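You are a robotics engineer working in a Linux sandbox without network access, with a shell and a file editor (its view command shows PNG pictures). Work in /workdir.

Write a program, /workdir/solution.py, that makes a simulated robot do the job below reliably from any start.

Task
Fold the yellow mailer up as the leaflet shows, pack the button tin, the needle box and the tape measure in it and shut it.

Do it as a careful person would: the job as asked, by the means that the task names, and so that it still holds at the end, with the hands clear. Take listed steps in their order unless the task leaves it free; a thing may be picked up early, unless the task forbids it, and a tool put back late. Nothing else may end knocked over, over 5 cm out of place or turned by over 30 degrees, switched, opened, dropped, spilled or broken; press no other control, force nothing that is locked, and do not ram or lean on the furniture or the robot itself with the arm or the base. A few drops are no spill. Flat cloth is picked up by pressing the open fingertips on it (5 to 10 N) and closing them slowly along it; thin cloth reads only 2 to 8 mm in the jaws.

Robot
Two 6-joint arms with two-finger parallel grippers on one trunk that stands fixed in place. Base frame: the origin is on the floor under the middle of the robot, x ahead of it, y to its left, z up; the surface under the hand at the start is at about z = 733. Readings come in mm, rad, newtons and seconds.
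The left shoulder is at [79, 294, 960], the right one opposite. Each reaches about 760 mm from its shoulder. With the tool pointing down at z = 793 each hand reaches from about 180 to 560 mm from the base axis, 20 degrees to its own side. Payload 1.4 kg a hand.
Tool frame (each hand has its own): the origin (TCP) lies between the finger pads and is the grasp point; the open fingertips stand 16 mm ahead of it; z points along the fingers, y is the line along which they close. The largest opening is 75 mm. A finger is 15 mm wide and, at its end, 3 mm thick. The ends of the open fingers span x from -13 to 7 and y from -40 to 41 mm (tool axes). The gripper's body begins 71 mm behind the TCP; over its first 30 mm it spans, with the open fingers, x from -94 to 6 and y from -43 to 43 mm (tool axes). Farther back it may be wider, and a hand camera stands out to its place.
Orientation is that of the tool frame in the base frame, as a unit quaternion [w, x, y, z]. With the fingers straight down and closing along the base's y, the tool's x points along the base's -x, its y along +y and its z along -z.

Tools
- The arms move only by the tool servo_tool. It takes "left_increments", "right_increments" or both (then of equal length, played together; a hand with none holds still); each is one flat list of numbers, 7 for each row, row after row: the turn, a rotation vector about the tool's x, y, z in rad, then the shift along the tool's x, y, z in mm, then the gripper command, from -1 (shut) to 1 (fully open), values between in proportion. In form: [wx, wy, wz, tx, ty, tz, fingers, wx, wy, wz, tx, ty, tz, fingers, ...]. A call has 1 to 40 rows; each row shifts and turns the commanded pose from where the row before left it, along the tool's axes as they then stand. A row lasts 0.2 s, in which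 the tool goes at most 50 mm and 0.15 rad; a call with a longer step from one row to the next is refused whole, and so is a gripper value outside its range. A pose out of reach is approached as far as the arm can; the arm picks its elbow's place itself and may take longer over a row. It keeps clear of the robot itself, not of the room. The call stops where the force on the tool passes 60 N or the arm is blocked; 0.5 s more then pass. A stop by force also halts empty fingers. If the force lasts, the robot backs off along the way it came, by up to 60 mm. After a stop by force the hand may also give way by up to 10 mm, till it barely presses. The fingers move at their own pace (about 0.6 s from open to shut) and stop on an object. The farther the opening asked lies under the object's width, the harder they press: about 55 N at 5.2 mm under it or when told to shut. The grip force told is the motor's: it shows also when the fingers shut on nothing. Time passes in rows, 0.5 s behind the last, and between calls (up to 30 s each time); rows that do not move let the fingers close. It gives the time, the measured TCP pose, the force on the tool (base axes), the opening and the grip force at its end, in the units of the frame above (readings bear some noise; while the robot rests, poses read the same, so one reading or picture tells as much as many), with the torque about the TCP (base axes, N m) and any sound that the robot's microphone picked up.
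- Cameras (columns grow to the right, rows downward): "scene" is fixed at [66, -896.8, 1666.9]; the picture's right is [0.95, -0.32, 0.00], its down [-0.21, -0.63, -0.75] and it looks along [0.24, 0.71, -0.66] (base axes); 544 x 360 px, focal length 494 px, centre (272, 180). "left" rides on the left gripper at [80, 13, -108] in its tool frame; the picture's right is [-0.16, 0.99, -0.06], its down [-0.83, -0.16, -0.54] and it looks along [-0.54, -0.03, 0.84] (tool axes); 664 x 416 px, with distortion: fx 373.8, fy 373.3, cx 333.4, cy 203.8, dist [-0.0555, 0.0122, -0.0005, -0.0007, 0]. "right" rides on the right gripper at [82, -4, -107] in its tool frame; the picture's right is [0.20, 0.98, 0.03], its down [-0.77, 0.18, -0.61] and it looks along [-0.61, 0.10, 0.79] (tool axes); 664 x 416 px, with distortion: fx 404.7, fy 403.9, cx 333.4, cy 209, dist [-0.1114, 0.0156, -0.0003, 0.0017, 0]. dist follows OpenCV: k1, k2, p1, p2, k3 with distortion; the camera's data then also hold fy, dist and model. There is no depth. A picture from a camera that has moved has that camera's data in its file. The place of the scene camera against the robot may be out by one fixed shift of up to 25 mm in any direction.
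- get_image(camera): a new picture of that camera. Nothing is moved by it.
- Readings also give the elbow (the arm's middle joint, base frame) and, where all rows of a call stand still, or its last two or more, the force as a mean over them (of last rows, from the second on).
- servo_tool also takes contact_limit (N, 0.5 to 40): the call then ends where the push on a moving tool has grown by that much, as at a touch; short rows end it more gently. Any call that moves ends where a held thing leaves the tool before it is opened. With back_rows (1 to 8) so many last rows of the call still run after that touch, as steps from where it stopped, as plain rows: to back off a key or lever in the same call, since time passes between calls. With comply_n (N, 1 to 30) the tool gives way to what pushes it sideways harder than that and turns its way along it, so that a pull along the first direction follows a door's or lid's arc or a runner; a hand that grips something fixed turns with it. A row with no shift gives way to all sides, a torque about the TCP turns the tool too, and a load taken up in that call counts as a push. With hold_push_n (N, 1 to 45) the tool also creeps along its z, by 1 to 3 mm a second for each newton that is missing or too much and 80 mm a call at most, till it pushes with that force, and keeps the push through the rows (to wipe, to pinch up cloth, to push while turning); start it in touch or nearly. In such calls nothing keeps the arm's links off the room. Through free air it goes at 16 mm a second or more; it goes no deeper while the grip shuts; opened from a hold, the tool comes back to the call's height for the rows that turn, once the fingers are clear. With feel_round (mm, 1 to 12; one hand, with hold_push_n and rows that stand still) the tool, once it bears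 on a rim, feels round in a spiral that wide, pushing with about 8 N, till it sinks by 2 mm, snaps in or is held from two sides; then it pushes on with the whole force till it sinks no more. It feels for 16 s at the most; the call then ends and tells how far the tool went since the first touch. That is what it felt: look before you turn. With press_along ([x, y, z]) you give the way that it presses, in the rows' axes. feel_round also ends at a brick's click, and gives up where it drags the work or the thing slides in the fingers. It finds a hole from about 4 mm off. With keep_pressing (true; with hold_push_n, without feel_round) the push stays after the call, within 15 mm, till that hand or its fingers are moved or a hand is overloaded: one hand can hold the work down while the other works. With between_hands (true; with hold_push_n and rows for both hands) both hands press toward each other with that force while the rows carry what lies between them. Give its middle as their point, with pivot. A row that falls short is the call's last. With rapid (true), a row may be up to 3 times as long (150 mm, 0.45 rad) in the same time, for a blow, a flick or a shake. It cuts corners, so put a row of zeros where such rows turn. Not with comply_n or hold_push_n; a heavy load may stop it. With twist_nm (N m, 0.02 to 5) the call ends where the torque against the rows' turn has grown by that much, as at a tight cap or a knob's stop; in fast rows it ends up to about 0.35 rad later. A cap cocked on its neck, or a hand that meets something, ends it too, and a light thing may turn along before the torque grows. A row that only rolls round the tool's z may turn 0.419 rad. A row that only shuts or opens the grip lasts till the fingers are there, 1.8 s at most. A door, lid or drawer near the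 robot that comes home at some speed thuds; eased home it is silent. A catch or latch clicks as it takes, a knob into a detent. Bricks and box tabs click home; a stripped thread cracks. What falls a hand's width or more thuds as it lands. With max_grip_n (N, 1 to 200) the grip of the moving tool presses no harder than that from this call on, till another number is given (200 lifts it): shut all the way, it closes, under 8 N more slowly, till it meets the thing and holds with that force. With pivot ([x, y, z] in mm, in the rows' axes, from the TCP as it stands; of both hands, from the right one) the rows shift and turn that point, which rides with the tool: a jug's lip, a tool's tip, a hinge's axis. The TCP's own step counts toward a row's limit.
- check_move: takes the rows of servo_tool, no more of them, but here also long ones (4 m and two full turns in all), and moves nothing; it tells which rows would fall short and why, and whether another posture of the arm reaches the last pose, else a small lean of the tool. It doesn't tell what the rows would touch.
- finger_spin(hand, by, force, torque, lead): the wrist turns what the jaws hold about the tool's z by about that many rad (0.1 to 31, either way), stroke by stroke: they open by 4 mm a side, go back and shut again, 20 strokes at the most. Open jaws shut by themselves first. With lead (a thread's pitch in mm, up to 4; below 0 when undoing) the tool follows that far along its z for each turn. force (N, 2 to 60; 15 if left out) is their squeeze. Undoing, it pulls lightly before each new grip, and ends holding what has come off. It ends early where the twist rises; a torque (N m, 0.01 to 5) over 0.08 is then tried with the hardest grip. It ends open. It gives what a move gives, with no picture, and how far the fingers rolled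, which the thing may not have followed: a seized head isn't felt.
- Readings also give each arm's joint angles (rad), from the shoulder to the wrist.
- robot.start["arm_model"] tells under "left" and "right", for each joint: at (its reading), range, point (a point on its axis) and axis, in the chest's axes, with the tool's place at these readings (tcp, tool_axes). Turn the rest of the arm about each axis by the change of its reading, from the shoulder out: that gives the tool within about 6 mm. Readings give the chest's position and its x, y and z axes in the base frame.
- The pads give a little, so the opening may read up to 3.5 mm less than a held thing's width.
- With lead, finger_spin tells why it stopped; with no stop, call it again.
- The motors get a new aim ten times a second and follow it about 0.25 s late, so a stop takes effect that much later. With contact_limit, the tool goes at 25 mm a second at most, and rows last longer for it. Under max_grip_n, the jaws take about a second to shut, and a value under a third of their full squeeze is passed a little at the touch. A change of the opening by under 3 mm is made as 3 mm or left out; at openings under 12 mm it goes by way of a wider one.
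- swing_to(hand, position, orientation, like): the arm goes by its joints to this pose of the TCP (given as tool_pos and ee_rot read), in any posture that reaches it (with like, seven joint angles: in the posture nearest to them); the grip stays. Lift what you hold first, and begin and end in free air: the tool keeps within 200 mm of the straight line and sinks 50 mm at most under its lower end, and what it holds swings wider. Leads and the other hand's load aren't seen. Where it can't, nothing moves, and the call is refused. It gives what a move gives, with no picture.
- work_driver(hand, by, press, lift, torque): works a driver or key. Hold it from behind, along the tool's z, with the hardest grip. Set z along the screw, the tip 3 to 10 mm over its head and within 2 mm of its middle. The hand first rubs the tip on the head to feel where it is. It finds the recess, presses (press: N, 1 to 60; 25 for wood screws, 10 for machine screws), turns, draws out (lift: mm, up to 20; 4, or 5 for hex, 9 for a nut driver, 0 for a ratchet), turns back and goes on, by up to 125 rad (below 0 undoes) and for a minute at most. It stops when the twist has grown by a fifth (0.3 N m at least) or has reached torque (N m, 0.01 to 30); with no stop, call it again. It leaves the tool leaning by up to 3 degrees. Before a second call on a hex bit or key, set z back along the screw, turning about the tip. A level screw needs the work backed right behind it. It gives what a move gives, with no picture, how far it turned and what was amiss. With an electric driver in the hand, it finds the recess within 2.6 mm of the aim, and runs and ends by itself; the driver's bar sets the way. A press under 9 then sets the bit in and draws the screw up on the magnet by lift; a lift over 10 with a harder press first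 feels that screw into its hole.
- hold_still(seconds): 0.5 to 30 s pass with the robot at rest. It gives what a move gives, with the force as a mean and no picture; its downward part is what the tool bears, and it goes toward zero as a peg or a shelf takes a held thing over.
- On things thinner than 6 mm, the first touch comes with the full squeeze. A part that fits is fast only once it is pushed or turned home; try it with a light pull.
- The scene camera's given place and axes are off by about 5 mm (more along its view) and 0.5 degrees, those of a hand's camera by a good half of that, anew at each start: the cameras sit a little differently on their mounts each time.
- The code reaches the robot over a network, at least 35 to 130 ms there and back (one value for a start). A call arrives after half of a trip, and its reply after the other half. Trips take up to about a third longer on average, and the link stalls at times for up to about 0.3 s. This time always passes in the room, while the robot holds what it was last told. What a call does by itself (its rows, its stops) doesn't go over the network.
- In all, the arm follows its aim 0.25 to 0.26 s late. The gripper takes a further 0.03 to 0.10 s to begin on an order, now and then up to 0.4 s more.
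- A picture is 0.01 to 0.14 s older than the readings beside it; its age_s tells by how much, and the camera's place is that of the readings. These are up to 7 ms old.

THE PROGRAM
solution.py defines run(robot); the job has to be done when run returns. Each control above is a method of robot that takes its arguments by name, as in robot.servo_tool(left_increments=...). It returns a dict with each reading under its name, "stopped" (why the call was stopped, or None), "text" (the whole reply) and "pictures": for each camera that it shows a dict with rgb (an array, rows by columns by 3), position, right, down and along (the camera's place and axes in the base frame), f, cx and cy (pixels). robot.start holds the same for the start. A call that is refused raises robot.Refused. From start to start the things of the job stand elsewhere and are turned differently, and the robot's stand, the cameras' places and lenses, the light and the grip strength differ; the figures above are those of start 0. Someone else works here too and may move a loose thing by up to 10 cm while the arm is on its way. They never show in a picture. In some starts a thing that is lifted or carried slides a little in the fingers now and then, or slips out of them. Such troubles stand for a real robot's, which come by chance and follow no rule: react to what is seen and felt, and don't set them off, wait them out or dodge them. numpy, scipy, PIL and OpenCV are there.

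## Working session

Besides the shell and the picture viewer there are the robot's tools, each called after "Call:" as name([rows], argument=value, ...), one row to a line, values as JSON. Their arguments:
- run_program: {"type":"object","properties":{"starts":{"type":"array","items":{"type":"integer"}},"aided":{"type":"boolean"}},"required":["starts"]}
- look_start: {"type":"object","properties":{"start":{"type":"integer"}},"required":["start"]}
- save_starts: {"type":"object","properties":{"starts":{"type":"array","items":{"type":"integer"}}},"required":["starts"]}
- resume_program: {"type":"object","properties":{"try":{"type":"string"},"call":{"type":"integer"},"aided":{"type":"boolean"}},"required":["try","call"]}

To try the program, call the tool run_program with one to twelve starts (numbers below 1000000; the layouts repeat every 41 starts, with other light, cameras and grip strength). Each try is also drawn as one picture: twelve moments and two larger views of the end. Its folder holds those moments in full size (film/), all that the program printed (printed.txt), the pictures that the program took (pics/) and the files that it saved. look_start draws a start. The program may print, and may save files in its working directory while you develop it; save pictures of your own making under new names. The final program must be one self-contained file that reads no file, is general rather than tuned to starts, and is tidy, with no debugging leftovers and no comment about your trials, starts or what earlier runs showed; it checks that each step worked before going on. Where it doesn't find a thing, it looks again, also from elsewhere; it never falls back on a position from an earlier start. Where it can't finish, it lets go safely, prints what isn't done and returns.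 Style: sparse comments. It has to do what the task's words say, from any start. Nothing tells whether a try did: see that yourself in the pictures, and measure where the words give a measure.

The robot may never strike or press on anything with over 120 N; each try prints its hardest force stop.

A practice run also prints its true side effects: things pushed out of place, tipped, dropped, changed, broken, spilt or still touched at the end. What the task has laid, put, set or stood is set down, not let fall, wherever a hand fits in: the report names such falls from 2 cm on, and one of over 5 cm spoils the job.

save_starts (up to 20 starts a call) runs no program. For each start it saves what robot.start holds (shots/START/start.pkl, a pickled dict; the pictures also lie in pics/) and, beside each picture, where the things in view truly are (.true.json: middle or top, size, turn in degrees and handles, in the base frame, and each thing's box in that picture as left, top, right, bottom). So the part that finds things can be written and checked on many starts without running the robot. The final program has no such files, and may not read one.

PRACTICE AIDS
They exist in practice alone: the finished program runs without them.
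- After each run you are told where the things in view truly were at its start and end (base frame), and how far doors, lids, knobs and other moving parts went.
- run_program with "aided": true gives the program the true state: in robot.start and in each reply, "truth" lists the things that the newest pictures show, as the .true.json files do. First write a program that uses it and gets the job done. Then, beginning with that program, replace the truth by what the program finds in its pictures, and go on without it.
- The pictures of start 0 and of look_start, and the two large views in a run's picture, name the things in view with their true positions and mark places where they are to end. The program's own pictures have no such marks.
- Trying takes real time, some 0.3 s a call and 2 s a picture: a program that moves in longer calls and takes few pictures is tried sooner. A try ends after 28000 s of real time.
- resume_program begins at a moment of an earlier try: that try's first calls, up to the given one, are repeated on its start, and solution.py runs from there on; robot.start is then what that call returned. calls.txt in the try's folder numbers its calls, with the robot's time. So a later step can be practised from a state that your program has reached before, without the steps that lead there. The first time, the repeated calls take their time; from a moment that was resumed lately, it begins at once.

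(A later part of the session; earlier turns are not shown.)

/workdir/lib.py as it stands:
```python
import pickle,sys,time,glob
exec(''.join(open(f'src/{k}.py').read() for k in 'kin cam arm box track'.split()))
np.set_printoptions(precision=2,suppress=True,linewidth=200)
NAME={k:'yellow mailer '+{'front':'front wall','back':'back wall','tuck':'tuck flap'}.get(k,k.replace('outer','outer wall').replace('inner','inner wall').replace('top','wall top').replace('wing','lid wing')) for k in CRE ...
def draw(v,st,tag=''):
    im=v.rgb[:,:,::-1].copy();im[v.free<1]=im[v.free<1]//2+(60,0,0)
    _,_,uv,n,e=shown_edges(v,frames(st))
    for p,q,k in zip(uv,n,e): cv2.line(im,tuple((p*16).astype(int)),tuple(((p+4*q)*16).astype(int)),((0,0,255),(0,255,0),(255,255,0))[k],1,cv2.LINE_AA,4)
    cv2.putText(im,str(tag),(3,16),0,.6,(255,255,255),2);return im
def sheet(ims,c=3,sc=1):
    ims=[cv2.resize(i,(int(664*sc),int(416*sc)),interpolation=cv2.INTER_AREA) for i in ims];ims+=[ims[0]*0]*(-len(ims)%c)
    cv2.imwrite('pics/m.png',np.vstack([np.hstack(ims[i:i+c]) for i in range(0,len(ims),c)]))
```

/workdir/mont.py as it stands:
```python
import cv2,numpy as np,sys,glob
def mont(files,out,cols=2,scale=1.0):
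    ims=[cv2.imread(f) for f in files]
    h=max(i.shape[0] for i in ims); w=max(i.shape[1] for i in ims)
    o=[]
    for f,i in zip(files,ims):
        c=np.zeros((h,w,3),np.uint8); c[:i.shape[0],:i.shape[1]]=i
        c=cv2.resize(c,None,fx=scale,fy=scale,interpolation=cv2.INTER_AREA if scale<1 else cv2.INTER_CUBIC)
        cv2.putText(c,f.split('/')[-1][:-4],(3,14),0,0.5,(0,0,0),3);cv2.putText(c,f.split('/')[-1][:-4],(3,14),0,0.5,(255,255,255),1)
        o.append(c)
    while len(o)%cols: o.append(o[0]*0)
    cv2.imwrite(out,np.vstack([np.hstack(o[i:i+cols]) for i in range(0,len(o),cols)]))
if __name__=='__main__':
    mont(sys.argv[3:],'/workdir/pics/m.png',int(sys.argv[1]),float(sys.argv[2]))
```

```bash
cd /workdir && sed -n '/^CK 9/,$p' runs/114_start19/log.txt | head -24 | cut -c1-200; for s in 22 12 4 7 13 14 18; do echo == $s; sed -n '/^CK 9/,/^CK 11/p' runs/114_start$s/log.txt | grep -v "resync\| f=8.~\|^CK" | cut -c1-130; done
```

```text
CK 9 sweep_front_ear -1 call 407
 412  645s look_round 900 0.89: f=86~86 b=~41 RfE=95~96 box(404,1,-88) err(0,-1,0)
 419  658s fold_side 392 0.87: b=92 Ro=~1 Rt=~-1 Ri=~-1 box(406,4,-88) err(1,1,0) tilt1 l e(-3,9,8) P(0,0,-16) g2
 429  683s fold_side 369 0.83: lid=-2 Ro=~85 Rt=15~90 Ri=39~90 box(406,5,-87) err(1,2,0) l e(-2,10,9) P(0,0,-16) g2
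 431  686s fold_side 371 0.83: f=86~87 box(406,5,-87) err(1,2,0) l e(-2,10,9) P(0,0,-16) g2
 441  701s fold_side 340 0.84: Ro=~87 Rt=58~28 Ri=50~83 box(407,4,-87) err(1,1,0) l e(-2,10,8) P(0,0,-16) g2
  ! 446 ['stopped in row 1 (right hand): the held thing left the tool; the commanded pose is now the measured one']
  ! 450 ['stopped in row 2 (right hand): the held thing left the tool; the commanded pose is now the measured one']
  ! 453 ['stopped in row 1 (right hand): the held thing left the tool; the commanded pose is now the measured one']
      bear 0.7
  ! 461 ['stopped in row 3 (right hand): the held thing left the tool; the commanded pose is now the measured one']
  ! 468 ['stopped in row 1 (right hand): the held thing left the tool; the commanded pose is now the measured one']
      resync right (-2,-3,1) (1,1,0)
 488  770s fold_side 341 0.84: Ro=~56 Rt=33~57 Ri=72~46 RfE=88 box(406,4,-87) err(-1,-2,0) r e(2,2,7) P(0,0,0) g75 l e(-3,11,8) P(0,0,-16) g2
  ! 492 ['stopped in row 1 (right hand): the held thing left the tool; the commanded pose is now the measured one']
  ! 498 ['stopped in row 2 (right hand): the held thing left the tool; the commanded pose is now the measured one']
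      bear 12.0
      resync right (-3,-3,-3) (1,2,0)
 508  801s fold_side 287 0.69: Ro=~47 Rt=9~54 Ri=77~37 RfE=81 Lo=6 LbE=92 box(403,-13,-90) err(4,4,2) tilt6 l e(19,10,9) P(0,0,-16) g2
      bear 12.0
 525  831s fold_side 398 0.88: f=83 Ro=~87 Rt=19~90 Ri=63~89 RfE=95 Lo=1 LbE=88 box(411,-3,-85) err(1,3,0) tilt1 l e(5,10,8) P(0,0,-16) g2
 527  834s fold_side 398 0.88: f=83~83 box(411,-3,-85) err(1,3,0) tilt1 l e(5,10,8) P(0,0,-16) g2
 537  849s fold_side 361 0.89: Ro=~52 Rt=17~47 Ri=77~46 RfE=87 LbE=78 box(427,-13,-75) err(-1,0,0) tilt1 l e(7,9,7) P(0,0,-16) g2
      bear 12.0
== 22
 420  665s fold_side 374 0.83: b=90 Ro=~-1 Rt=~2 Ri=0~-1 box(405,-7,-89) err(2,-1,0) l e(1,-5,-5) P(0,0,-16) g2
 430  690s fold_side 332 0.82: Ro=~55 Rt=45~3 Ri=2~45 box(401,-5,-90) err(0,-2,1) l e(2,-3,-3) P(0,0,-16) g2
  ! 435 ['stopped in row 1 (right hand): the held thing left the tool; the commanded pose is now the measured one']
      bear 0.0
  ! 449 ['stopped in row 2 (right hand): the held thing left the tool; the commanded pose is now the measured one']
  ! 450 ['heard: click, click']
 458  728s fold_side 372 0.88: Ro=~88 Rt=81~89 Ri=~78 RfE=90 box(406,0,-88) err(1,3,1) l e(0,-1,-4) P(0,0,-16) g2
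 469  745s fold_side 368 0.87: Ro=~88 Rt=94~91 Ri=~87 box(407,-1,-89) err(2,1,1) l e(0,-1,-4) P(0,0,-16) g2
 473  752s fold_side: LbE=92 box(407,-1,-89) err(2,4,2)
 480  761s look_round 878 0.86: f=~88 b=~90 Ro=90 Ri=86 LfE=90~92 box(408,-6,-90) err(3,0,1) l e(1,4,6) P(0,0,0) g75
 485  771s fold_side 327 0.80: Lo=~-1 Lt=~0 Li=0~0 box(406,-8,-89) err(1,-1,0) r e(-2,2,2) P(0,0,-16) g9 l e(1,4,6) P(0,0,0) g75
 495  795s fold_side 325 0.84: Lo=~52 Lt=43~45 Li=2~-2 box(407,-8,-90) err(2,-1,1) r e(-1,1,1) P(0,0,-16) g9
      bear 0.0
  ! 523 ['heard: click, click']
 529  842s fold_side 332 0.86: Lo=~89 Lt=81~91 Li=~88 box(410,-8,-90) err(3,-1,0) r e(-2,1,1) P(0,0,-16) g9
 541  860s fold_side 332 0.84: Lo=~88 Lt=94~92 Li=~87 box(410,-9,-90) err(3,-2,0) r e(-2,1,1) P(0,0,-16) g9
 545  867s fold_side: box(410,-9,-90) err(2,-3,0)
== 12
 463  725s fold_side 364 0.87: b=89 Ro=~-1 Rt=~2 Ri=0~-1 box(407,1,-91) err(1,2,-1) l e(4,-7,-7) P(0,0,-16) g2
 473  750s fold_side 352 0.86: Ro=~53 Rt=43~40 Ri=2~5 box(406,-1,-91) err(0,-1,0) l e(5,-5,-6) P(0,0,-16) g2
      bear 0.0
  ! 493 ['stopped in row 2 (right hand): the held thing left the tool; the commanded pose is now the measured one']
  ! 500 ['stopped in row 4 (right hand): the held thing left the tool; the commanded pose is now the measured one']
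  ! 503 ['heard: click, click']
 511  805s fold_side 369 0.88: Ro=~88 Rt=81~91 Ri=~70 RfE=90 box(408,0,-90) err(1,2,0) r e(0,2,7) P(0,0,0) g75 l e(6,-6,-6) P(0,0,
 523  823s fold_side 362 0.87: Ro=~87 Rt=95~89 Ri=~73 box(408,-1,-90) err(1,1,0) l e(6,-6,-7) P(0,0,-16) g2
 527  830s fold_side: box(408,-1,-90) err(-1,5,-1)
 539  848s fold_side 355 0.85: Lo=~-0 Lt=-0~1 Li=0~0 box(409,-7,-89) err(0,-1,-1) r e(-4,2,0) P(0,0,-16) g9 l e(1,4,6) P(0,0,0) g7
 549  873s fold_side 331 0.85: Lo=~53 Lt=44~46 Li=2~-3 box(408,-6,-89) err(0,0,-1) r e(-4,2,0) P(0,0,-16) g9
      bear 0.0
  ! 567 ['stopped in row 2 (left hand): the held thing left the tool; the commanded pose is now the measured one']
  ! 576 ['stopped in row 3 (left hand): the held thing left the tool; the commanded pose is now the measured one']
  ! 580 ['heard: click, click']
 589  929s fold_side 334 0.77: Lo=~79 Lt=80~90 Li=~87 box(411,-8,-89) err(0,-2,-1) r e(-4,3,0) P(0,0,-16) g9
 601  947s fold_side 340 0.84: Lo=90~87 Lt=94~89 Li=~90 box(413,-9,-89) err(3,-1,-1) r e(-4,3,0) P(0,0,-16) g9
 605  954s fold_side: box(413,-9,-89) err(3,-3,-1)
== 4
 430  661s fold_side 385 0.85: b=90 Ro=~-1 Rt=~2 Ri=~-0 box(408,-1,-90) err(0,3,0) l e(4,1,4) P(0,0,-16) g2
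 440  685s fold_side 359 0.85: Ro=~54 Rt=46~43 Ri=2~5 box(407,-3,-89) err(-2,1,1) l e(4,2,4) P(0,0,-16) g2
      bear 0.0
  ! 460 ['heard: click, click', 'stopped in row 1 (right hand): the held thing left the tool; the commanded pose is now the measur
 469  726s fold_side 400 0.85: Ro=~88 Rt=81~95 Ri=~94 box(412,-1,-88) err(-1,5,1) l e(4,2,4) P(0,0,-16) g2
 481  744s fold_side 391 0.85: Ro=~88 Rt=93~95 Ri=~94 box(413,-3,-88) err(0,3,1) l e(4,2,4) P(0,0,-16) g2
 485  751s fold_side: box(413,-3,-88) err(1,4,2)
 492  760s look_round 882 0.85: f=~88 b=~92 Ro=90 Ri=86 LfE=89~91 box(413,-7,-89) err(1,0,1)
 497  769s fold_side 334 0.78: Lo=~-0 Lt=~-0 Li=0~-0 box(413,-6,-89) err(0,0,1) r e(-2,4,4) P(0,0,-16) g9
 507  793s fold_side 324 0.84: Lo=~54 Lt=46~50 Li=2~-2 box(412,-5,-89) err(-1,2,0) r e(-2,4,3) P(0,0,-16) g9
      bear 0.0
  ! 527 ['stopped in row 3 (left hand): the held thing left the tool; the commanded pose is now the measured one']
 551  862s fold_side 321 0.73: Lo=~79 Lt=78~90 Li=~90 box(414,-9,-90) err(0,-1,0) r e(-4,4,3) P(0,0,-16) g9
  ! 555 ['heard: click, click']
 559  876s fold_side 325 0.80: Lo=~88 Lt=94~91 Li=~88 box(416,-7,-89) err(2,0,0) r e(-4,4,3) P(0,0,-16) g9
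 569  894s fold_side 323 0.80: Lo=~87 Lt=94~85 Li=~85 box(416,-8,-90) err(2,-1,0) r e(-4,4,3) P(0,0,-16) g9
 573  900s fold_side: box(416,-8,-90) err(1,-2,0)
== 7
 446  696s fold_side 383 0.86: b=91 Ro=~-1 Rt=~0 Ri=-0~0 box(414,-7,-90) err(1,2,0) l e(4,3,1) P(0,0,-16) g2
 456  721s fold_side 350 0.86: Ro=~53 Rt=48~50 Ri=2~1 box(412,-8,-89) err(0,0,0) l e(5,3,1) P(0,0,-16) g2
      bear 0.0
  ! 478 ['heard: click, click', 'stopped in row 3 (right hand): the held thing left the tool; the commanded pose is now the measur
 487  763s fold_side 382 0.86: Ro=~89 Rt=81~91 Ri=~88 box(413,-6,-89) err(0,3,0) r e(1,4,5) P(0,0,0) g75 l e(5,2,0) P(0,0,-16) g2
 499  781s fold_side 374 0.86: Ro=~88 Rt=95~91 Ri=~90 box(415,-8,-89) err(2,1,0) l e(5,2,0) P(0,0,-16) g2
 503  788s fold_side: box(415,-8,-89) err(2,1,0)
 515  806s fold_side 343 0.79: Lo=~0 Lt=-0~0 Li=0~0 box(412,-10,-89) err(-1,-1,0) r e(0,3,2) P(0,0,-16) g9 l e(1,3,7) P(0,0,0) g74
 525  830s fold_side 314 0.77: Lo=~52 Lt=43~44 Li=2~-1 box(412,-11,-89) err(-1,-1,0) r e(-1,2,2) P(0,0,-16) g9
  ! 530 ['stopped in row 1 (left hand): the held thing left the tool; the commanded pose is now the measured one']
      bear 1.6
  ! 544 ['stopped in row 1 (left hand): the held thing left the tool; the commanded pose is now the measured one']
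  ! 548 ['heard: click, click']
 557  873s fold_side 342 0.82: Lo=90~89 Lt=80~91 Li=~85 box(417,-12,-90) err(0,-2,0) r e(0,5,2) P(0,0,-16) g9
 569  891s fold_side 353 0.87: Lo=90~88 Lt=94~91 Li=~88 box(418,-11,-90) err(1,-1,0) r e(0,5,2) P(0,0,-16) g9
 573  898s fold_side: box(418,-11,-90) err(1,-1,0)
== 13
 368  565s fold_side 364 0.81: b=91 Ro=~-1 Rt=~0 Ri=~0 box(401,-2,-90) err(0,1,0) l e(2,0,-2) P(0,0,-16) g2
 378  589s fold_side 360 0.85: Ro=~53 Rt=41~41 Ri=2~1 box(396,0,-92) err(-1,0,0) l e(2,2,-1) P(0,0,-16) g2
      bear 0.0
  ! 395 ['stopped in row 1 (right hand): the held thing left the tool; the commanded pose is now the measured one']
  ! 397 ['stopped in row 2 (right hand): the held thing left the tool; the commanded pose is now the measured one']
 423  653s fold_side 356 0.77: Ro=~79 Rt=70~87 Ri=~86 box(400,3,-90) err(0,3,0) l e(2,1,-2) P(0,0,-16) g2
 435  671s fold_side 353 0.76: Ro=~79 Rt=70~87 Ri=~87 box(402,2,-90) err(1,2,0) l e(2,1,-2) P(0,0,-16) g2
 447  691s fold_side 366 0.89: Ro=~54 Rt=54~69 Ri=65~49 box(400,-2,-90) err(0,-1,0) l e(1,1,-2) P(0,0,-16) g2
      bear 0.0
  ! 470 ['stopped in row 3 (right hand): the held thing left the tool; the commanded pose is now the measured one']
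  ! 471 ['stopped in row 4 (right hand): the held thing left the tool; the commanded pose is now the measured one']
 491  754s fold_side 352 0.74: Ro=~79 Rt=78~87 Ri=~86 box(400,0,-89) err(0,3,0) l e(3,-1,-3) P(0,0,-16) g2
  ! 499 ['heard: click, click']
 503  771s fold_side 363 0.78: Ro=~79 Rt=93~87 Ri=~87 box(402,-1,-89) err(1,2,0) l e(3,-1,-3) P(0,0,-16) g2
 511  787s fold_side 356 0.77: Ro=~79 Rt=94~87 Ri=~87 box(402,-1,-89) err(1,2,0) l e(3,-2,-3) P(0,0,-16) g2
 515  793s fold_side: box(402,-1,-89) err(2,3,1) l e(-3,-10,-10) P(0,0,0) g36
 522  802s look_round 909 0.87: f=~87 b=~91 Ro=90 Ri=86 LfE=93~95 box(401,-4,-90) err(1,0,0)
 527  811s fold_side 356 0.84: Lo=~-0 Lt=~0 Li=-0~1 box(400,-4,-90) err(1,-2,0) r e(-1,6,3) P(0,0,-16) g9
 537  835s fold_side 331 0.82: Lo=~53 Lt=44~47 Li=2~-3 box(400,-4,-90) err(0,-1,0) r e(-1,5,3) P(0,0,-16) g9
      bear 2.9
  ! 555 ['heard: click, click', 'stopped in row 3 (left hand): the held thing left the tool; the commanded pose is now the measure
 564  870s fold_side 342 0.75: Lo=~79 Lt=81~88 Li=~83 LfE=90 box(402,-7,-90) err(2,-4,0) r e(-2,5,3) P(0,0,-16) g9 l e(1,4,6) P(0,
 576  888s fold_side 337 0.77: Lo=~79 Lt=93~87 Li=~87 box(403,-6,-90) err(3,-2,0) r e(-2,5,3) P(0,0,-16) g9
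 580  894s fold_side: box(403,-6,-90) err(3,-3,0)
== 14
 398  624s fold_side 378 0.84: b=90 Ro=~-1 Rt=~1 Ri=~-1 box(401,-3,-89) err(0,0,0) l e(3,-1,-2) P(0,0,-16) g2
 408  649s fold_side 362 0.86: Ro=~53 Rt=44~45 Ri=2~1 box(399,-2,-88) err(-2,0,1) l e(4,0,0) P(0,0,-16) g2
      bear 0.0
  ! 428 ['stopped in row 4 (right hand): the held thing left the tool; the commanded pose is now the measured one']
  ! 444 ['heard: click, click']
 452  720s fold_side 374 0.86: Ro=~89 Rt=81~91 Ri=~90 RfE=90 LbE=87 box(403,1,-87) err(-1,4,0) r e(-1,5,7) P(0,0,0) g75 l e(4,1,-1
 464  739s fold_side 356 0.79: Ro=~79 Rt=93~87 Ri=~87 box(403,0,-87) err(0,3,0) l e(3,1,-1) P(0,0,-16) g2
 468  746s fold_side: box(403,0,-87) err(0,4,1)
 480  764s fold_side 365 0.87: Lo=~-0 Lt=-0~0 Li=0~0 box(402,-6,-88) err(0,-1,0) r e(-1,2,0) P(0,0,-16) g9 l e(1,5,6) P(0,0,0) g75
 490  788s fold_side 324 0.87: Lo=~54 Lt=48~47 Li=2~1 box(402,-5,-89) err(-2,1,-1) r e(0,1,0) P(0,0,-16) g9
      bear 1.2
  ! 508 ['stopped in row 3 (left hand): the held thing left the tool; the commanded pose is now the measured one']
  ! 519 ['stopped in row 3 (left hand): the held thing left the tool; the commanded pose is now the measured one']
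  ! 520 ['stopped in row 2 (left hand): the held thing left the tool; the commanded pose is now the measured one']
  ! 523 ['heard: click, click']
 531  846s fold_side 334 0.79: Lo=90~79 Lt=81~90 Li=~88 box(406,-6,-89) err(-1,-2,0) r e(-1,2,0) P(0,0,-16) g9 l e(3,3,6) P(0,0,0)
 543  864s fold_side 330 0.77: Lo=90~79 Lt=93~89 Li=~87 box(408,-6,-89) err(1,-1,0) r e(-1,2,0) P(0,0,-16) g9
 547  870s fold_side: box(408,-6,-89) err(2,-1,0)
== 18
 427  658s fold_side 389 0.86: b=90 Ro=~-1 Rt=~1 Ri=~0 box(405,1,-89) err(1,1,0) l e(3,-1,1) P(0,0,-16) g2
 437  683s fold_side 342 0.83: Ro=~55 Rt=43~1 Ri=2~47 LbE=94 box(397,4,-93) err(0,-1,1) l e(3,1,2) P(0,0,-16) g2
      bear 0.0
  ! 454 ['stopped in row 2 (right hand): the held thing left the tool; the commanded pose is now the measured one']
  ! 464 ['stopped in row 1 (right hand): the held thing left the tool; the commanded pose is now the measured one']
  ! 465 ['stopped in row 2 (right hand): the held thing left the tool; the commanded pose is now the measured one']
  ! 466 ['stopped in row 1 (right hand): the held thing left the tool; the commanded pose is now the measured one']
  ! 467 ['stopped in row 3 (right hand): the held thing left the tool; the commanded pose is now the measured one']
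  ! 470 ['heard: click, click']
 478  742s fold_side 377 0.85: Ro=~89 Rt=82~92 Ri=~85 LbE=92 box(399,6,-92) err(1,3,0) r e(0,4,6) P(0,0,0) g75 l e(3,-1,1) P(0,0,-
 490  760s fold_side 378 0.87: Ro=~88 Rt=94~92 Ri=~87 box(401,5,-92) err(2,2,0) l e(3,-1,1) P(0,0,-16) g2
 494  767s fold_side: LbE=89 box(401,5,-92) err(1,2,0) l e(-5,-9,-10) P(0,0,0) g36
 506  786s fold_side 360 0.87: Lo=~-1 Lt=0~1 Li=-0~0 box(398,0,-92) err(-1,-2,0) r e(-1,0,1) P(0,0,-16) g9
 516  810s fold_side 352 0.85: Lo=~52 Lt=43~45 Li=2~-2 box(399,0,-92) err(0,-2,0) r e(0,-1,0) P(0,0,-16) g9
      bear 0.0
  ! 534 ['heard: click, click', 'stopped in row 4 (left hand): the held thing left the tool; the commanded pose is now the measure
 543  847s fold_side 343 0.85: Lo=90~88 Lt=81~91 Li=~90 LfE=90 box(401,-1,-92) err(0,-3,0) r e(-1,0,0) P(0,0,-16) g9
 555  865s fold_side 364 0.91: Lo=90~89 Lt=85~89 Li=~90 box(397,11,-91) err(2,-2,0) tilt1 r e(-11,-4,0) P(0,0,-16) g9
 559  872s fold_side: box(397,11,-91) err(1,-2,0)
```

```bash
cd /workdir && cat src/bench.py src/arm.py src/box.py
```

```text
HAND = {1: 'right', -1: 'left'}
WORK = 405
SQUEEZE = {'needle box': 4.5, 'button tin': 7.5, 'tape measure': 7.5}
OVERVIEW = [((140, -90, 170), (-90, 0, 0), 75), ((260, -40, 300), (-160, 40, 20), 0), ((410, -60, 290), (-180, 130, 20), 0),
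            ((420, -190, 290), (-50, 20, 20), 0), ((350, -110, 300), (10, 60, 30), 0), ((230, -20, 300), (0, 100, 10), 75)]
OVER_TRAY = [((170, -88, 150), (-90, 180, 15), 75)]
BESIDE_LID = [((190, -58, 195), (-30, 150, 29), 75), ((190, -58, 122), (-30, 150, 42), 75)]
STUDY = [((120, -50, 120), (0, 100, 38), 75), ((110, -40, 190), (-20, 130, 35), 0), ((120, 40, 200), (-10, 180, 35), 75),
         ((80, 40, 120), (0, 175, 25), 0), ((140, 20, 110), (-45, 0, 0), 75), ((200, 0, 110), (-60, 160, 30), 0),
         ((70, 60, 100), (-90, 180, 35), 75), ((150, 60, 100), (-90, 180, 10), 0), ((115, -40, 110), (-90, 90, 27), 75),
         ((130, 20, 170), (-110, 75, 30), 0), ((110, -60, 120), (-135, 0, 0), 75), ((130, -20, 130), (-90, 90, 15), 0)]


def wrap(deg):
    return (deg + 180) % 360 - 180


def cs(deg):
    return np.cos(np.radians(deg)), np.sin(np.radians(deg))


def homeward(s, p):
    """The bearing from a place to this side's shoulder."""
    return np.degrees(np.arctan2(-300 * s - p[1], 60 - p[0]))


class Bench:
    """The mailer and the hands about it. A side is 1 for the right hand and -1 for the left. Poses are given for
    the right hand, in the mailer's frame (x to its right, y toward its lid), and mirrored for the left."""

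    def __init__(self, robot):
        self.rig = Rig(robot)
        self.sight = Sight(self.rig)
        self.box = dict(x=WORK, y=0, z=730, yaw=-90, **dict.fromkeys(CREASES, 0.0))
        self.table, self.things, self.posts = None, {}, OVER_TRAY

    def way(self, s, *v):
        return rz(self.box['yaw']) @ (vec(s, 1, 1) * v)

    def pose(self, s, p, axes, gap=0, pad=(0, 0, 0), push=(0, 0, 0)):
        """With pad, p is the place of the fingertip that lies on that side."""
        R = stance(*axes) if isinstance(axes, tuple) else axes
        R = rz(self.box['yaw']) @ (vec(s, 1, 1)[:, None] * R * vec(1, s, 1))
        shift = R[:, 1] * np.sign(R[:, 1] @ self.way(s, *pad)) * gap / 2
        return Pose(origin(self.box) + self.way(s, *p) - shift, R, gap, self.way(s, *push))

    def fixed(self, s, p, axes, gap):
        """A pose about the middle of the work place, wherever the mailer lies."""
        pose, R = self.pose(s, p, axes, gap), rz(-90 - self.box['yaw'])
        return Pose(vec(WORK, 0, self.box['z']) + R @ (pose.p - origin(self.box)), R @ pose.R, gap)

    def swung(self, pose, pivot, R, push=(0, 0, 0)):
        M = rz(self.box['yaw'])
        pivot, R = origin(self.box) + M @ pivot, M @ R @ M.T
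        return Pose(pivot + R @ (pose.p - pivot), R @ pose.R, pose.gap, M @ push)

    def aim(self, s):
        return self.rig.aim[HAND[s]]

    def at(self, s):
        return self.rig.at(HAND[s])

    def go(self, ways, speed=120.0, rest=0, **options):
        self.rig.go({HAND[s]: way for s, way in ways.items()}, speed, rest, **options)

    def grip(self, s, gap=0, force=200):
        for _ in range(4):
            before = self.at(s).gap
            self.rig.play({HAND[s]: [self.aim(s).moved(gap=gap)] * 4}, max_grip_n=force)
            if force > 50 or abs(self.at(s).gap - before) < 0.5:
                break
        return self.at(s).gap

    def loosen(self, s, gap):
        self.grip(s, gap, min(SQUEEZE.values()))
        self.grip(s, gap)

    def lift(self, s, z=100):
        aim = self.aim(s)
        if aim.push.any() or aim.p[2] < self.box['z'] + z - 1:
            tops = [aim.moved(rz(homeward(s, aim.p)) @ vec(back, 0, max(0, self.box['z'] + z - aim.p[2])))
                    for back in range(0, 70, 10)]
            self.go({s: [aim.moved(), next((top for top in tops if self.rig.reaches(HAND[s], top)), tops[0])]})

    def let_go(self, s, gap=30):
        self.go({s: self.at(s).moved(gap=self.aim(s).gap)}, rest=2)
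        free = self.aim(s).moved(gap=max(gap, self.aim(s).gap))
        self.go({s: [free, free, free.moved(-50 * free.R[:, 2])]}, max_grip_n=200)

    def park(self, *sides, post=0):
        for s in sides:
            self.lift(s)
        shift = np.clip(origin(self.box) - (WORK, 0, 0), (-70, -30, 0), (50, 30, 0))
        self.go({s: self.rig.detour(HAND[s], self.fixed(s, *self.posts[post]).moved(shift)) for s in sides}, 180)
        for s in sides:
            if HAND[s] in self.rig.adrift:
                self.rig.resync(HAND[s])

    def withdraw(self, s):
        self.lift(s)
        self.go({s: self.rig.detour(HAND[s], self.fixed(s, (370, -90, 150), (-90, 0, 0), 75))}, 180)

    def views(self, *sides):
        self.rig.wait(0.5)
        return [self.sight.view(HAND[s]) for s in sides]

    def tour(self, stops):
        views = []
        for s in HAND:
            self.lift(s)
        for stop in stops:
            self.go({s: self.rig.detour(HAND[s], self.fixed(s, *stop)) for s in HAND}, 200)
            views += self.views(*HAND)
        return views

    def match(self, views, state, ranges, slack):
        loose = {k: 1.0 if state[k] == 0 else 3.0 for k in CREASES}
        place = dict(x=slack, y=slack, yaw=slack / 2)
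        state = search(views, state, ranges)
        rough = refine(views, state, {**place, **dict.fromkeys(ranges, 6.0)}, radii=(14, 10, 7, 5)).state
        return refine(views, search(views, rough, ranges), {**place, **loose, **dict.fromkeys(ranges, 6.0)},
                      radii=(7, 5, 3, 2.5))

    def look(self, sides, ranges={}, earlier=[]):
        """Updates the mailer's place, and the named creases within their ranges, from these hands' cameras."""
        views = earlier + self.views(*sides)
        fit = self.match(views, self.box, ranges, 4.0)
        for state in (self.box, fit.state) if fit.share < 0.72 else ():
            def moved(d):
                return {**state, **{k: self.box[k] + x for k, x in zip(PLACE, d * (1, 1, 0.6))}}
            shift = climb(lambda d: likeness(views, moved(d), 0), np.zeros(3), (16, 6, 2))
            fit = max(fit, self.match(views, moved(shift), ranges, 6.0), key=lambda f: f.met * f.share)
        if fit.share < 0.45 or fit.met < 25:
            raise Trouble('the mailer is not as expected')
        self.box.update({k: fit.state[k] for k in (*PLACE, *ranges)})
        return fit

    def find_mailer(self, ranges={}):
        def look_round():
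            views = []
            for post in range(1, len(self.posts)):
                self.park(*HAND, post=post)
                views += self.views(*HAND)
            self.park(*HAND)
            return self.look(HAND, ranges, views)

        try:
            return look_round()
        except Trouble:
            views = self.tour(OVERVIEW)
            self.box.update(find_blank(views, self.box)[1])
            self.box.update({k: v for k, v in self.match(views, self.box, ranges, 10).state.items() if k in PLACE})
            return look_round()

    def spares_mailer(self, pose):
        x, y, z = ((carry(frames(self.box), OWNER, EDGE) - pose.p) @ pose.R).T
        hand = (x < 10) & (x > np.maximum(z - 10, -100)) & (abs(y) < pose.gap / 2 + 6 - z / 3) & (abs(z + 100) < 100)
        return not (hand | (abs(np.c_[x - 55, y, z + 137]) < (55, 22, 22)).all(1)).any()


# Expected size of an arm's reading errors: joint zeros, gains and sags (deg), link lengths,
# base shift and lean, tool shift, camera shift and lean.
ERRORS = np.r_[[2.5] * 6, [0.6] * 6, [0.5] * 6, [1.5] * 3, [8] * 3, [0.8] * 3, [1] * 3, [3] * 3, [0.4] * 3]
DRAG = np.radians([0.11, 0.45, 0.42, 0.28, 0.26, 0.26])
STIFFNESS = vec(78, 78, 78, 10.5, 10.5, 10) * 1000
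FLEX = vec(0.25, 0.08, 0.08, 0.07, 0.07, 0.12)


class Arm:
    """Relates what an arm's motors read to where its tool truly is."""

    def __init__(self, hand):
        self.hand = hand
        self.errors = np.zeros(len(ERRORS))

    def terms(self, q):
        P, A, _, R = chain(self.hand, q)
        spots = np.array([(P[1] + P[2]) / 2, (P[2] + P[3]) / 2, (P[3] + P[4]) / 2,
                          P[4] + 30 * R[:, 2], P[4] + 80 * R[:, 2]])
        weight = vec(13.7, 9.8, 4.4, 3.9, 6.9) / 1000
        lever = np.array([weight[max(j - 1, 0):] @ (spots[max(j - 1, 0):] - P[j]) for j in range(6)])
        load = (lever[:, 0] * A[:, 1] - lever[:, 1] * A[:, 0]) / vec(1, 8, 6, 1, 1, 1)
        return np.array([np.ones(6), q - vec(0.6, 0.7, 1.5, 0.7, 1.57, 0), load - vec(0, 0.8, 0.8, 0, 0, 0)])

    def true(self, q, errors=None, terms=None):
        e = self.errors if errors is None else errors
        terms = self.terms(q) if terms is None else terms
        P, _, p, R = chain(self.hand, q + np.radians((e[:18].reshape(3, 6) * terms).sum(0)))
        p = p + (e[18:21] / vec(264, FORE, 74)) @ (P[2:5] - P[1:4]) + R @ e[27:30]
        B = turn(np.radians(e[24:27]))
        return B @ (p - vec(400, 0, 750)) + vec(400, 0, 750) + e[21:24], B @ R

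    def joints(self, p, R):
        """The readings at which the tool truly has this pose, and the room to the limits."""
        a, A = p, R
        for _ in range(3):
            b, B = self.true(solve_arm(self.hand, a, A)[0])
            a, A = a + p - b, R @ B.T @ A
        return solve_arm(self.hand, a, A)

    def camera(self, q, mount, errors=None, terms=None):
        e = self.errors if errors is None else errors
        p, R = self.true(q, e, terms)
        return p + R @ (mount[0] + e[30:33]), R @ turn(np.radians(e[33:])) @ mount[1]

    def solids(self, q, gap):
        """Corners of convex solids around the fingers, the hand, its camera and the links."""
        p, R = self.true(q)
        finger = np.array([(x, gap / 2 + y, z) for z, back, thick in ((16, -6, 3), (-32, -50, 20), (-58, -92, 27))
                           for x in (6, back) for y in (0, thick)])
        cube = np.array([(x, y, z) for x in (-1, 1) for y in (-1, 1) for z in (-1, 1)])
        parts = [finger, finger * (1, -1, 1), cube * (50, 70, 20) + (-44, 0, -79), cube * 15 + (88, 0, -122)]
        P = chain(self.hand, q)[0]
        ends = [*P[1:5], p + R @ vec(-44, 0, -110)]
        ball = np.r_[np.eye(3), -np.eye(3), cube / 3 ** 0.5]
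        return [part @ R.T + p for part in parts] + [np.r_[a + 48 * ball, b + 44 * ball] for a, b in zip(ends, ends[1:])]


def pattern():
    """The mailer's panels: parent, direction away from the crease, the crease's distance, outline."""
    def whole(*half):
        return [*half, *[(-x, y) for x, y in half[::-1]]]

    panels = {
        'base': (None, (0, 0), 0, whole((98.3, -59), (98.3, 59))),
        'front': ('base', (0, -1), 59, whole((4, -103.8), (8.5, -107.5), (10.5, -113.5), (95, -113.5), (95, -59))),
        'back': ('base', (0, 1), 59, whole((95, 59), (95, 114))),
        'lid': ('back', (0, 1), 114, whole((87, 114), (87, 228.7))),
        'tuck': ('lid', (0, 1), 228.7, whole((82, 228.7), (82, 257), (79.3, 267), (72, 274.3), (62, 277)))}
    ear = [(95, 62.3), (145.7, 62.3), (149, 66), (149, 95.7), (123.7, 109.7), (95, 111.7)]
    side = {
        'outer': ('base', 98.3, [(98.3, -60), (153.3, -60), (153.3, 60), (98.3, 60)]),
        'top': ('outer', 153.3, [(153.3, -56), (160.1, -56), (160.1, 56), (153.3, 56)]),
        'inner': ('top', 160.1, [(160.1, -55.7), (211.7, -53), (211.7, 53), (160.1, 55.7)]),
        'back ear': ('back', 95, ear),
        'front ear': ('front', 95, [(x, -y) for x, y in ear[::-1]]),
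        'wing': ('lid', 87, [(87, 116.7), (95, 118), (105, 124.3), (116.7, 138.3), (132, 165), (132, 205.7),
                             (87, 221.4)])}
    for hand, s in (('right', 1), ('left', -1)):
        for name, (parent, crease, outline) in side.items():
            panels[hand + ' ' + name] = (parent if parent in panels else hand + ' ' + parent, (s, 0), crease,
                                         [(s * x, y) for x, y in outline[::s]])
    return {k: (parent, vec(*u, 0), crease, np.c_[outline, np.zeros(len(outline))])
            for k, (parent, u, crease, outline) in panels.items()}


PANELS = pattern()
CREASES = [k for k in PANELS if k != 'base']
UP = vec(0, 0, 1)


def fold(angles):
    """For each panel the axes and shift that take its flat points into the mailer's frame."""
    out = {'base': (np.eye(3), vec(0, 0, 1.5))}
    for k in CREASES:
        parent, u, crease, _ = PANELS[k]
        R, t = out[parent]
        H = turn(np.radians(angles.get(k, 0.0)) * vec(u[1], -u[0], 0))
        out[k] = R @ H, t + crease * R @ (u - H @ u)
    return out
```

```bash
cd /workdir; cat tab.py | head -30
```

```text
import pickle,glob,sys,numpy as np
for r in sys.argv[1:]:
  last={}
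  for f in sorted(glob.glob('runs/%s/look*.pkl'%r)):
    T=pickle.load(open(f,'rb'))['T']
    for h in('right','left'):
        try: P=[T['yellow mailer %s %s'%(h,k)] for k in('outer wall','wall top','inner wall')]
        except KeyError: continue
        A=[p['now'] for p in P];a=np.radians(np.cumsum(A))
        if sum(A)>255 and len({p['n']//4 for p in P})<=2 and abs(np.subtract(A,last.get(h,0))).max()>1:
            last[h]=A;print(r,f[-8:-4],h,A,[p['n'] for p in P],'tab x %.1f z %.1f'%(98.3+np.cos(a)@(55,6.8,54.9),1.5+np.sin(a)@(55,6.8,54.9)),[T['yellow mailer '+k]['now'] for k in('front wall',h+' front ear','back wall',h+' back ear')])
```

```bash
cd /workdir && cat src/track.py; cat pv.py lk.py; ls runs/114_start27/pics | tail -40 | tr '\n' ' '
```

```text
def survey_pattern():
    """A raster that tells the panels at each millimetre of the blank, and points along all their edges."""
    raster, rows = np.zeros((600, 600), np.int32), []
    outlines = [o[:, :2].astype('f4') for *_, o in PANELS.values()]
    for i, o in enumerate(outlines):
        inside = cv2.fillPoly(np.zeros((600, 600), 'u1'), [np.round(o + 300).astype('i4')], 1)
        raster |= cv2.dilate(inside, np.ones((3, 3))).astype('i4') << i
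    slot = np.array([(-2.2, -12.15), (-2.2, 12.15), (2.2, 12.15), (2.2, -12.15)])
    for i, o in [*enumerate(outlines), *[(0, slot + (x, y)) for x in (-91.5, 91.5) for y in (-30.85, 30.85)]]:
        for a, b in zip(o, np.roll(o, -1, 0)):
            n, (tx, ty) = int(np.linalg.norm(b - a) / 4), unit(b - a)
            for x, y in a + np.outer(np.arange(n) + 0.5, b - a) / max(n, 1):
                beyond = [j for j, other in enumerate(outlines)
                          if j != i and cv2.pointPolygonTest(other, (x + ty / 2, y - tx / 2), False) > 0]
                if not (abs(x) > 211 and 18 < abs(y) < 44):
                    rows.append((x, y, 0, ty, -tx, 0, i, (beyond + [i])[0]))
    rows = np.array(rows)
    return raster, rows[:, :3], rows[:, 3:6], rows[:, 6].astype(int), rows[:, 7].astype(int)


RASTER, EDGE, OUTWARD, OWNER, BEYOND = survey_pattern()
PLACE = ('x', 'y', 'yaw')
Fit = namedtuple('Fit', 'state views cover met share')


def origin(state):
    return vec(state['x'], state['y'], state['z'])


def frames(state):
    """The axes and shifts of all panels in the base frame."""
    R, t = map(np.array, zip(*fold(state).values()))
    M = rz(state['yaw'])
    return M @ R, t @ M.T + origin(state)


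def carry(panels, owner, points):
    return np.einsum('nij,nj->ni', panels[0][owner], points) + panels[1][owner]


def shown_edges(view, panels):
    """The edge points that a view shows: flat place, panel, pixel, normal and kind.
    The kind is 0 on the outline, 1 for a cut edge before card and 2 where card borders on card."""
    R, t = panels
    eye = np.einsum('kji,kj->ki', R, view.p - t)
    ray = eye[OWNER] - EDGE
    reach = np.linalg.norm(ray, axis=1)
    across, face, crease = (ray * OUTWARD).sum(1), np.sign(ray[:, 2]), OWNER != BEYOND
    round_off = (abs(ray[:, 2:]) * OUTWARD - np.outer(across * face, UP)) / np.hypot(across, ray[:, 2])[:, None]
    flat = EDGE + 1.5 * np.where(crease[:, None], round_off, np.outer(face, UP))
    X = carry(panels, OWNER, flat)
    uv, ok = view.project(X)
    ok &= (abs(ray[:, 2]) > 0.06 * reach) & ~(crease & (face * eye[BEYOND, 2] > 0))
    local = (X[None] - t[:, None]) @ R
    share = eye[:, None, 2] / (eye[:, None, 2] - local[..., 2] + 1e-9)
    cell = np.clip(eye[:, None, :2] + share[..., None] * (local - eye[:, None])[..., :2] + 300.5, 0, 599).astype(int)
    k = np.arange(len(R))[:, None]
    hit = (RASTER[cell[..., 1], cell[..., 0]] >> k & 1 > 0) & (k != OWNER) & (k != BEYOND) & (share > 0)
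    ok &= ~(hit & (share < 1 - 1 / reach)).any(0)
    along = view.project(carry(panels, OWNER, flat + np.cross(UP, OUTWARD)))[0] - uv
    length = np.linalg.norm(along, axis=1) + 1e-9
    ok &= length * reach > 0.3 * view.f[0]
    normal = along[:, ::-1] * (-1, 1) * (face / length)[:, None]
    kind = np.where(hit.any(0), 1 + (crease | (across < 0.3 * reach)), (OWNER == 0) & ~crease)
    return flat[ok], OWNER[ok], uv[ok], normal[ok], kind[ok]


def edge_strength(view, uv, normal, kind, radius):
    """How much each pixel along the normals looks like the card's edge."""
    steps = np.arange(-radius - 3, radius + 3.1, 0.5)
    grid = (uv[:, None] + normal[:, None] * steps[:, None]).astype('f4')
    rgb, card, free = (cv2.remap(layer, grid, None, cv2.INTER_LINEAR) for layer in (view.smooth, view.warm, view.free))
    jump = rgb[:, 4:-8] - rgb[:, 8:-4]
    fits = ((jump[..., 0] > jump[..., 2]) | (kind == 2)[:, None]) * (1 - 0.85 * (kind == 0)[:, None] * card[:, 12:])
    clear = np.minimum(free[:, :-12], free[:, 12:]) > 0.99
    return np.linalg.norm(jump, axis=2) / (rgb[:, :-12, 0] + 60) * fits * clear * card[:, :-12], steps[6:-6]


def silhouette(view, panels):
    uv = np.round(view.project(carry(panels, OWNER, EDGE))[0] * 8 - 4).clip(-3e4, 3e4).astype('i4')
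    mask = np.zeros(view.votes.shape, 'u1')
    for outline in np.split(uv, np.flatnonzero(np.diff(OWNER)) + 1)[:-1]:
        cv2.fillPoly(mask, [outline], 1, shift=4)
    return mask > 0


def likeness(views, state, slack):
    """Grows with the card that the model covers and with its edges that are met within slack pixels."""
    panels, total = frames(state), 0.0
    for view in views:
        total += view.votes[silhouette(view, panels)].sum() / 15
        if slack:
            _, _, uv, normal, kind = shown_edges(view, panels)
            if len(uv):
                strength, steps = edge_strength(view, uv, normal, kind, slack)
                met = (np.minimum(strength / 0.12, 1) * (1 - 0.5 * (steps / slack) ** 2)).max(1)
                total += (met - 0.35 * view.free[uv[:, 1].astype(int), uv[:, 0].astype(int)]).sum()
    return total


def climb(score, x, steps):
    """Hill climbing along each axis, with ever shorter steps."""
    x, best = np.array(x, float), score(x)
    for step in steps:
        for _ in range(12):
            trials = [x + sign * step * axis for axis in np.eye(len(x)) for sign in (1, -1)]
            values = [score(trial) for trial in trials]
            if max(values) <= best:
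                break
            x, best = trials[np.argmax(values)], max(values)
    return x


def search(views, state, ranges):
    """Tries the named creases through their ranges, all together and then one by one."""
    trials = [{**state, **{name: low + t * (high - low) for name, (low, high) in ranges.items()}}
              for t in np.linspace(0, 1, 25 * (len(ranges) > 1))]
    state = max([dict(state)] + trials, key=lambda trial: likeness(views, trial, 5))
    for _ in range(min(len(ranges), 2)):
        for name, (low, high) in ranges.items():
            state[name] = max(np.arange(low, high + 0.1, 2.5), key=lambda a: likeness(views, {**state, name: a}, 5))
    return state


def refine(views, state, spread, wobble=(0.7, 0.25), radii=(10, 7, 5, 3, 2.5, 2.5)):
    """Fits the named values and the cameras' poses to the edges; gives them with their covariance."""
    names = list(spread)
    prior = np.r_[list(spread.values()), np.tile(np.repeat(wobble, 3), len(views))]
    x = np.zeros(len(prior))

    def unpack(x):
        moved = {**state, **{k: state[k] + d for k, d in zip(names, x)}}
        return moved, [view.nudged(d) for view, d in zip(views, x[len(names):].reshape(-1, 6))]

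    def misses(x):
        moved, cameras = unpack(x)
        panels = frames(moved)
        return np.concatenate([((cameras[i].project(carry(panels, owner, flat))[0] - goal) * normal).sum(1)
                               for i, flat, owner, goal, normal in found] + [[]])

    for radius in radii:
        moved, cameras = unpack(x)
        found, expected = [], 1
        for i, view in enumerate(cameras):
            flat, owner, uv, normal, kind = shown_edges(view, frames(moved))
            if len(uv):
                strength, steps = edge_strength(view, uv, normal, kind, radius)
                peak = (np.sqrt(strength) * np.exp(-0.5 * (steps / radius) ** 2))[:, 1:-1]
                peak = (peak * (strength[:, 1:-1] >= np.maximum(strength[:, 2:], strength[:, :-2]))).argmax(1) + 1
                a, b, c = (strength[np.arange(len(uv)), peak + d] for d in (-1, 0, 1))
                ok = (b > 0.05) & (b >= np.maximum(a, c))
                goal = uv + normal * (steps[peak] + 0.25 * (c - a) / (2 * b - a - c + 1e-6))[:, None]
                found.append((i, flat[ok], owner[ok], goal[ok], normal[ok]))
                expected += view.free[uv[:, 1].astype(int), uv[:, 0].astype(int)].sum()
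        miss = misses(x)
        J = np.array([(misses(x + 0.02 * axis) - miss) / 0.02 for axis in np.eye(len(x))]).T
        step = np.zeros(len(x))
        for scale in radius * vec(1, 0.6, 0.4, 0.3, 0.3):
            weight = 0.5 / (1 + ((miss + J @ step) / scale) ** 2) ** 2
            cover = np.linalg.inv((J.T * weight) @ J + np.diag(prior ** -2.0))
            step = -cover @ ((J.T * weight) @ miss + x / prior ** 2)
        x = x + step
    met = (abs(miss + J @ step) < 1.5).sum()
    return Fit(*unpack(x), cover, met, met / expected)
# pv.py RUN cols scale call... : pictures taken at these calls -> pics/m.png
import sys,glob
from mont import mont
run=sorted(glob.glob(f'runs/{sys.argv[1]}*'))[0]
calls=[int(l.split()[0]) for l in open(run+'/calls.txt') if 'get_image' in l];pics=sorted(glob.glob(run+'/pics/*.png'),key=lambda f:int(f.split('/')[-1].split('_')[0]))
of=dict(zip(calls[::-1],pics[::-1]));mont([of[int(n)] for n in sys.argv[4:]],'pics/m.png',int(sys.argv[2]),float(sys.argv[3]))
# lk.py RUN n... : redo looks offline, draw -> pics/m.png
import pickle,sys,glob,os,time
exec(open('solution.py').read().split('import pickle')[0]);exec(open('lib.py').read().split('\n',2)[2])
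SHORT=lambda k:''.join({'left':'L','right':'R','front':'f','back':'b','ear':'E','outer':'o','inner':'i','top':'t','wing':'W'}.get(w,w) for w in k.split())
def load(run,n):
    run=sorted(glob.glob(f'runs/{run}*'))[0];d=pickle.load(open(f'{run}/look{int(n):04d}.pkl','rb'))
    calls=[int(l.split()[0]) for l in open(run+'/calls.txt') if 'get_image' in l];pics=sorted(glob.glob(run+'/pics/*.png'),key=lambda f:int(f.split('/')[-1].split('_')[0]))
    of=dict(zip(calls[::-1],pics[::-1]));views=[]
    for i,v in enumerate(d['views']):
        f=of[v.get('n',int(n)-len(d['views'])+1+i)];assert v['hand'] in f
        w=View(dict(rgb=cv2.imread(f)[:,:,::-1],f=v['f'][0],fy=v['f'][1],cx=v['c'][0]+.5,cy=v['c'][1]+.5,dist=v['dist'],position=v['p'],right=v['R'][:,0],down=v['R'][:,1],along=v['R'][:,2]),np.median(d['tints'][v['hand']],0))
        w.free=np.unpackbits(v['free']).reshape(w.free.shape).astype('f4');w.hide([]);w.hand=v['hand'];views.append(w)
    d['views']=views;T=d['T'];m=T.get('yellow mailer')
    d['true']={**d['after'],**{k:T[NAME[k]]['now'] for k in CREASES if NAME[k] in T}}
    if m: d['true'].update(zip(PLACE,vec(*m['centre'][:2],m['yaw'])+d['off']))
    return d
def redo(d,ranges=None):
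    j=Job.__new__(Job);j.box=dict(d['before']);j.views=lambda *s:d['views']
    return j.look([],d['ranges'] if ranges is None else ranges)
def diff(a,b,lim=2): return ' '.join('%s=%.0f(%.0f)'%(SHORT(k),a[k],b[k]) for k in a if abs(a[k]-b[k])>=lim)
if __name__=='__main__':
    ims=[]
    for n in sys.argv[2:]:
        d=load(sys.argv[1],n)
        try: fit=redo(d);print(n,fit.met,round(fit.share,2),'before',diff(d['before'],d['true']),'| after',diff(fit.state,d['true']));ims+=[draw(v,fit.state,n) for v in fit.views]
        except Trouble as e: print(n,e,diff(d['before'],d['true']));ims+=[draw(v,d['true'],n) for v in d['views']]
    sheet(ims,2,1 if len(ims)<=4 else .75)
485_scene.json 485_scene.png 490_right.json 490_right.png 491_left.json 491_left.png 498_right.json 498_right.png 509_right.json 509_right.png 554_right.json 554_right.png 556_right.json 556_right.png 563_right.json 563_right.png 565_right.json 565_right.png 575_right.json 575_right.png 577_right.json 577_right.png 603_right.json 603_right.png 604_left.json 604_left.png 614_right.json 614_right.png 615_left.json 615_left.png 632_right.json 632_right.png 633_left.json 633_left.png 647_left.json 647_left.png 648_right.json 648_right.png 649_scene.json 649_scene.png 
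```

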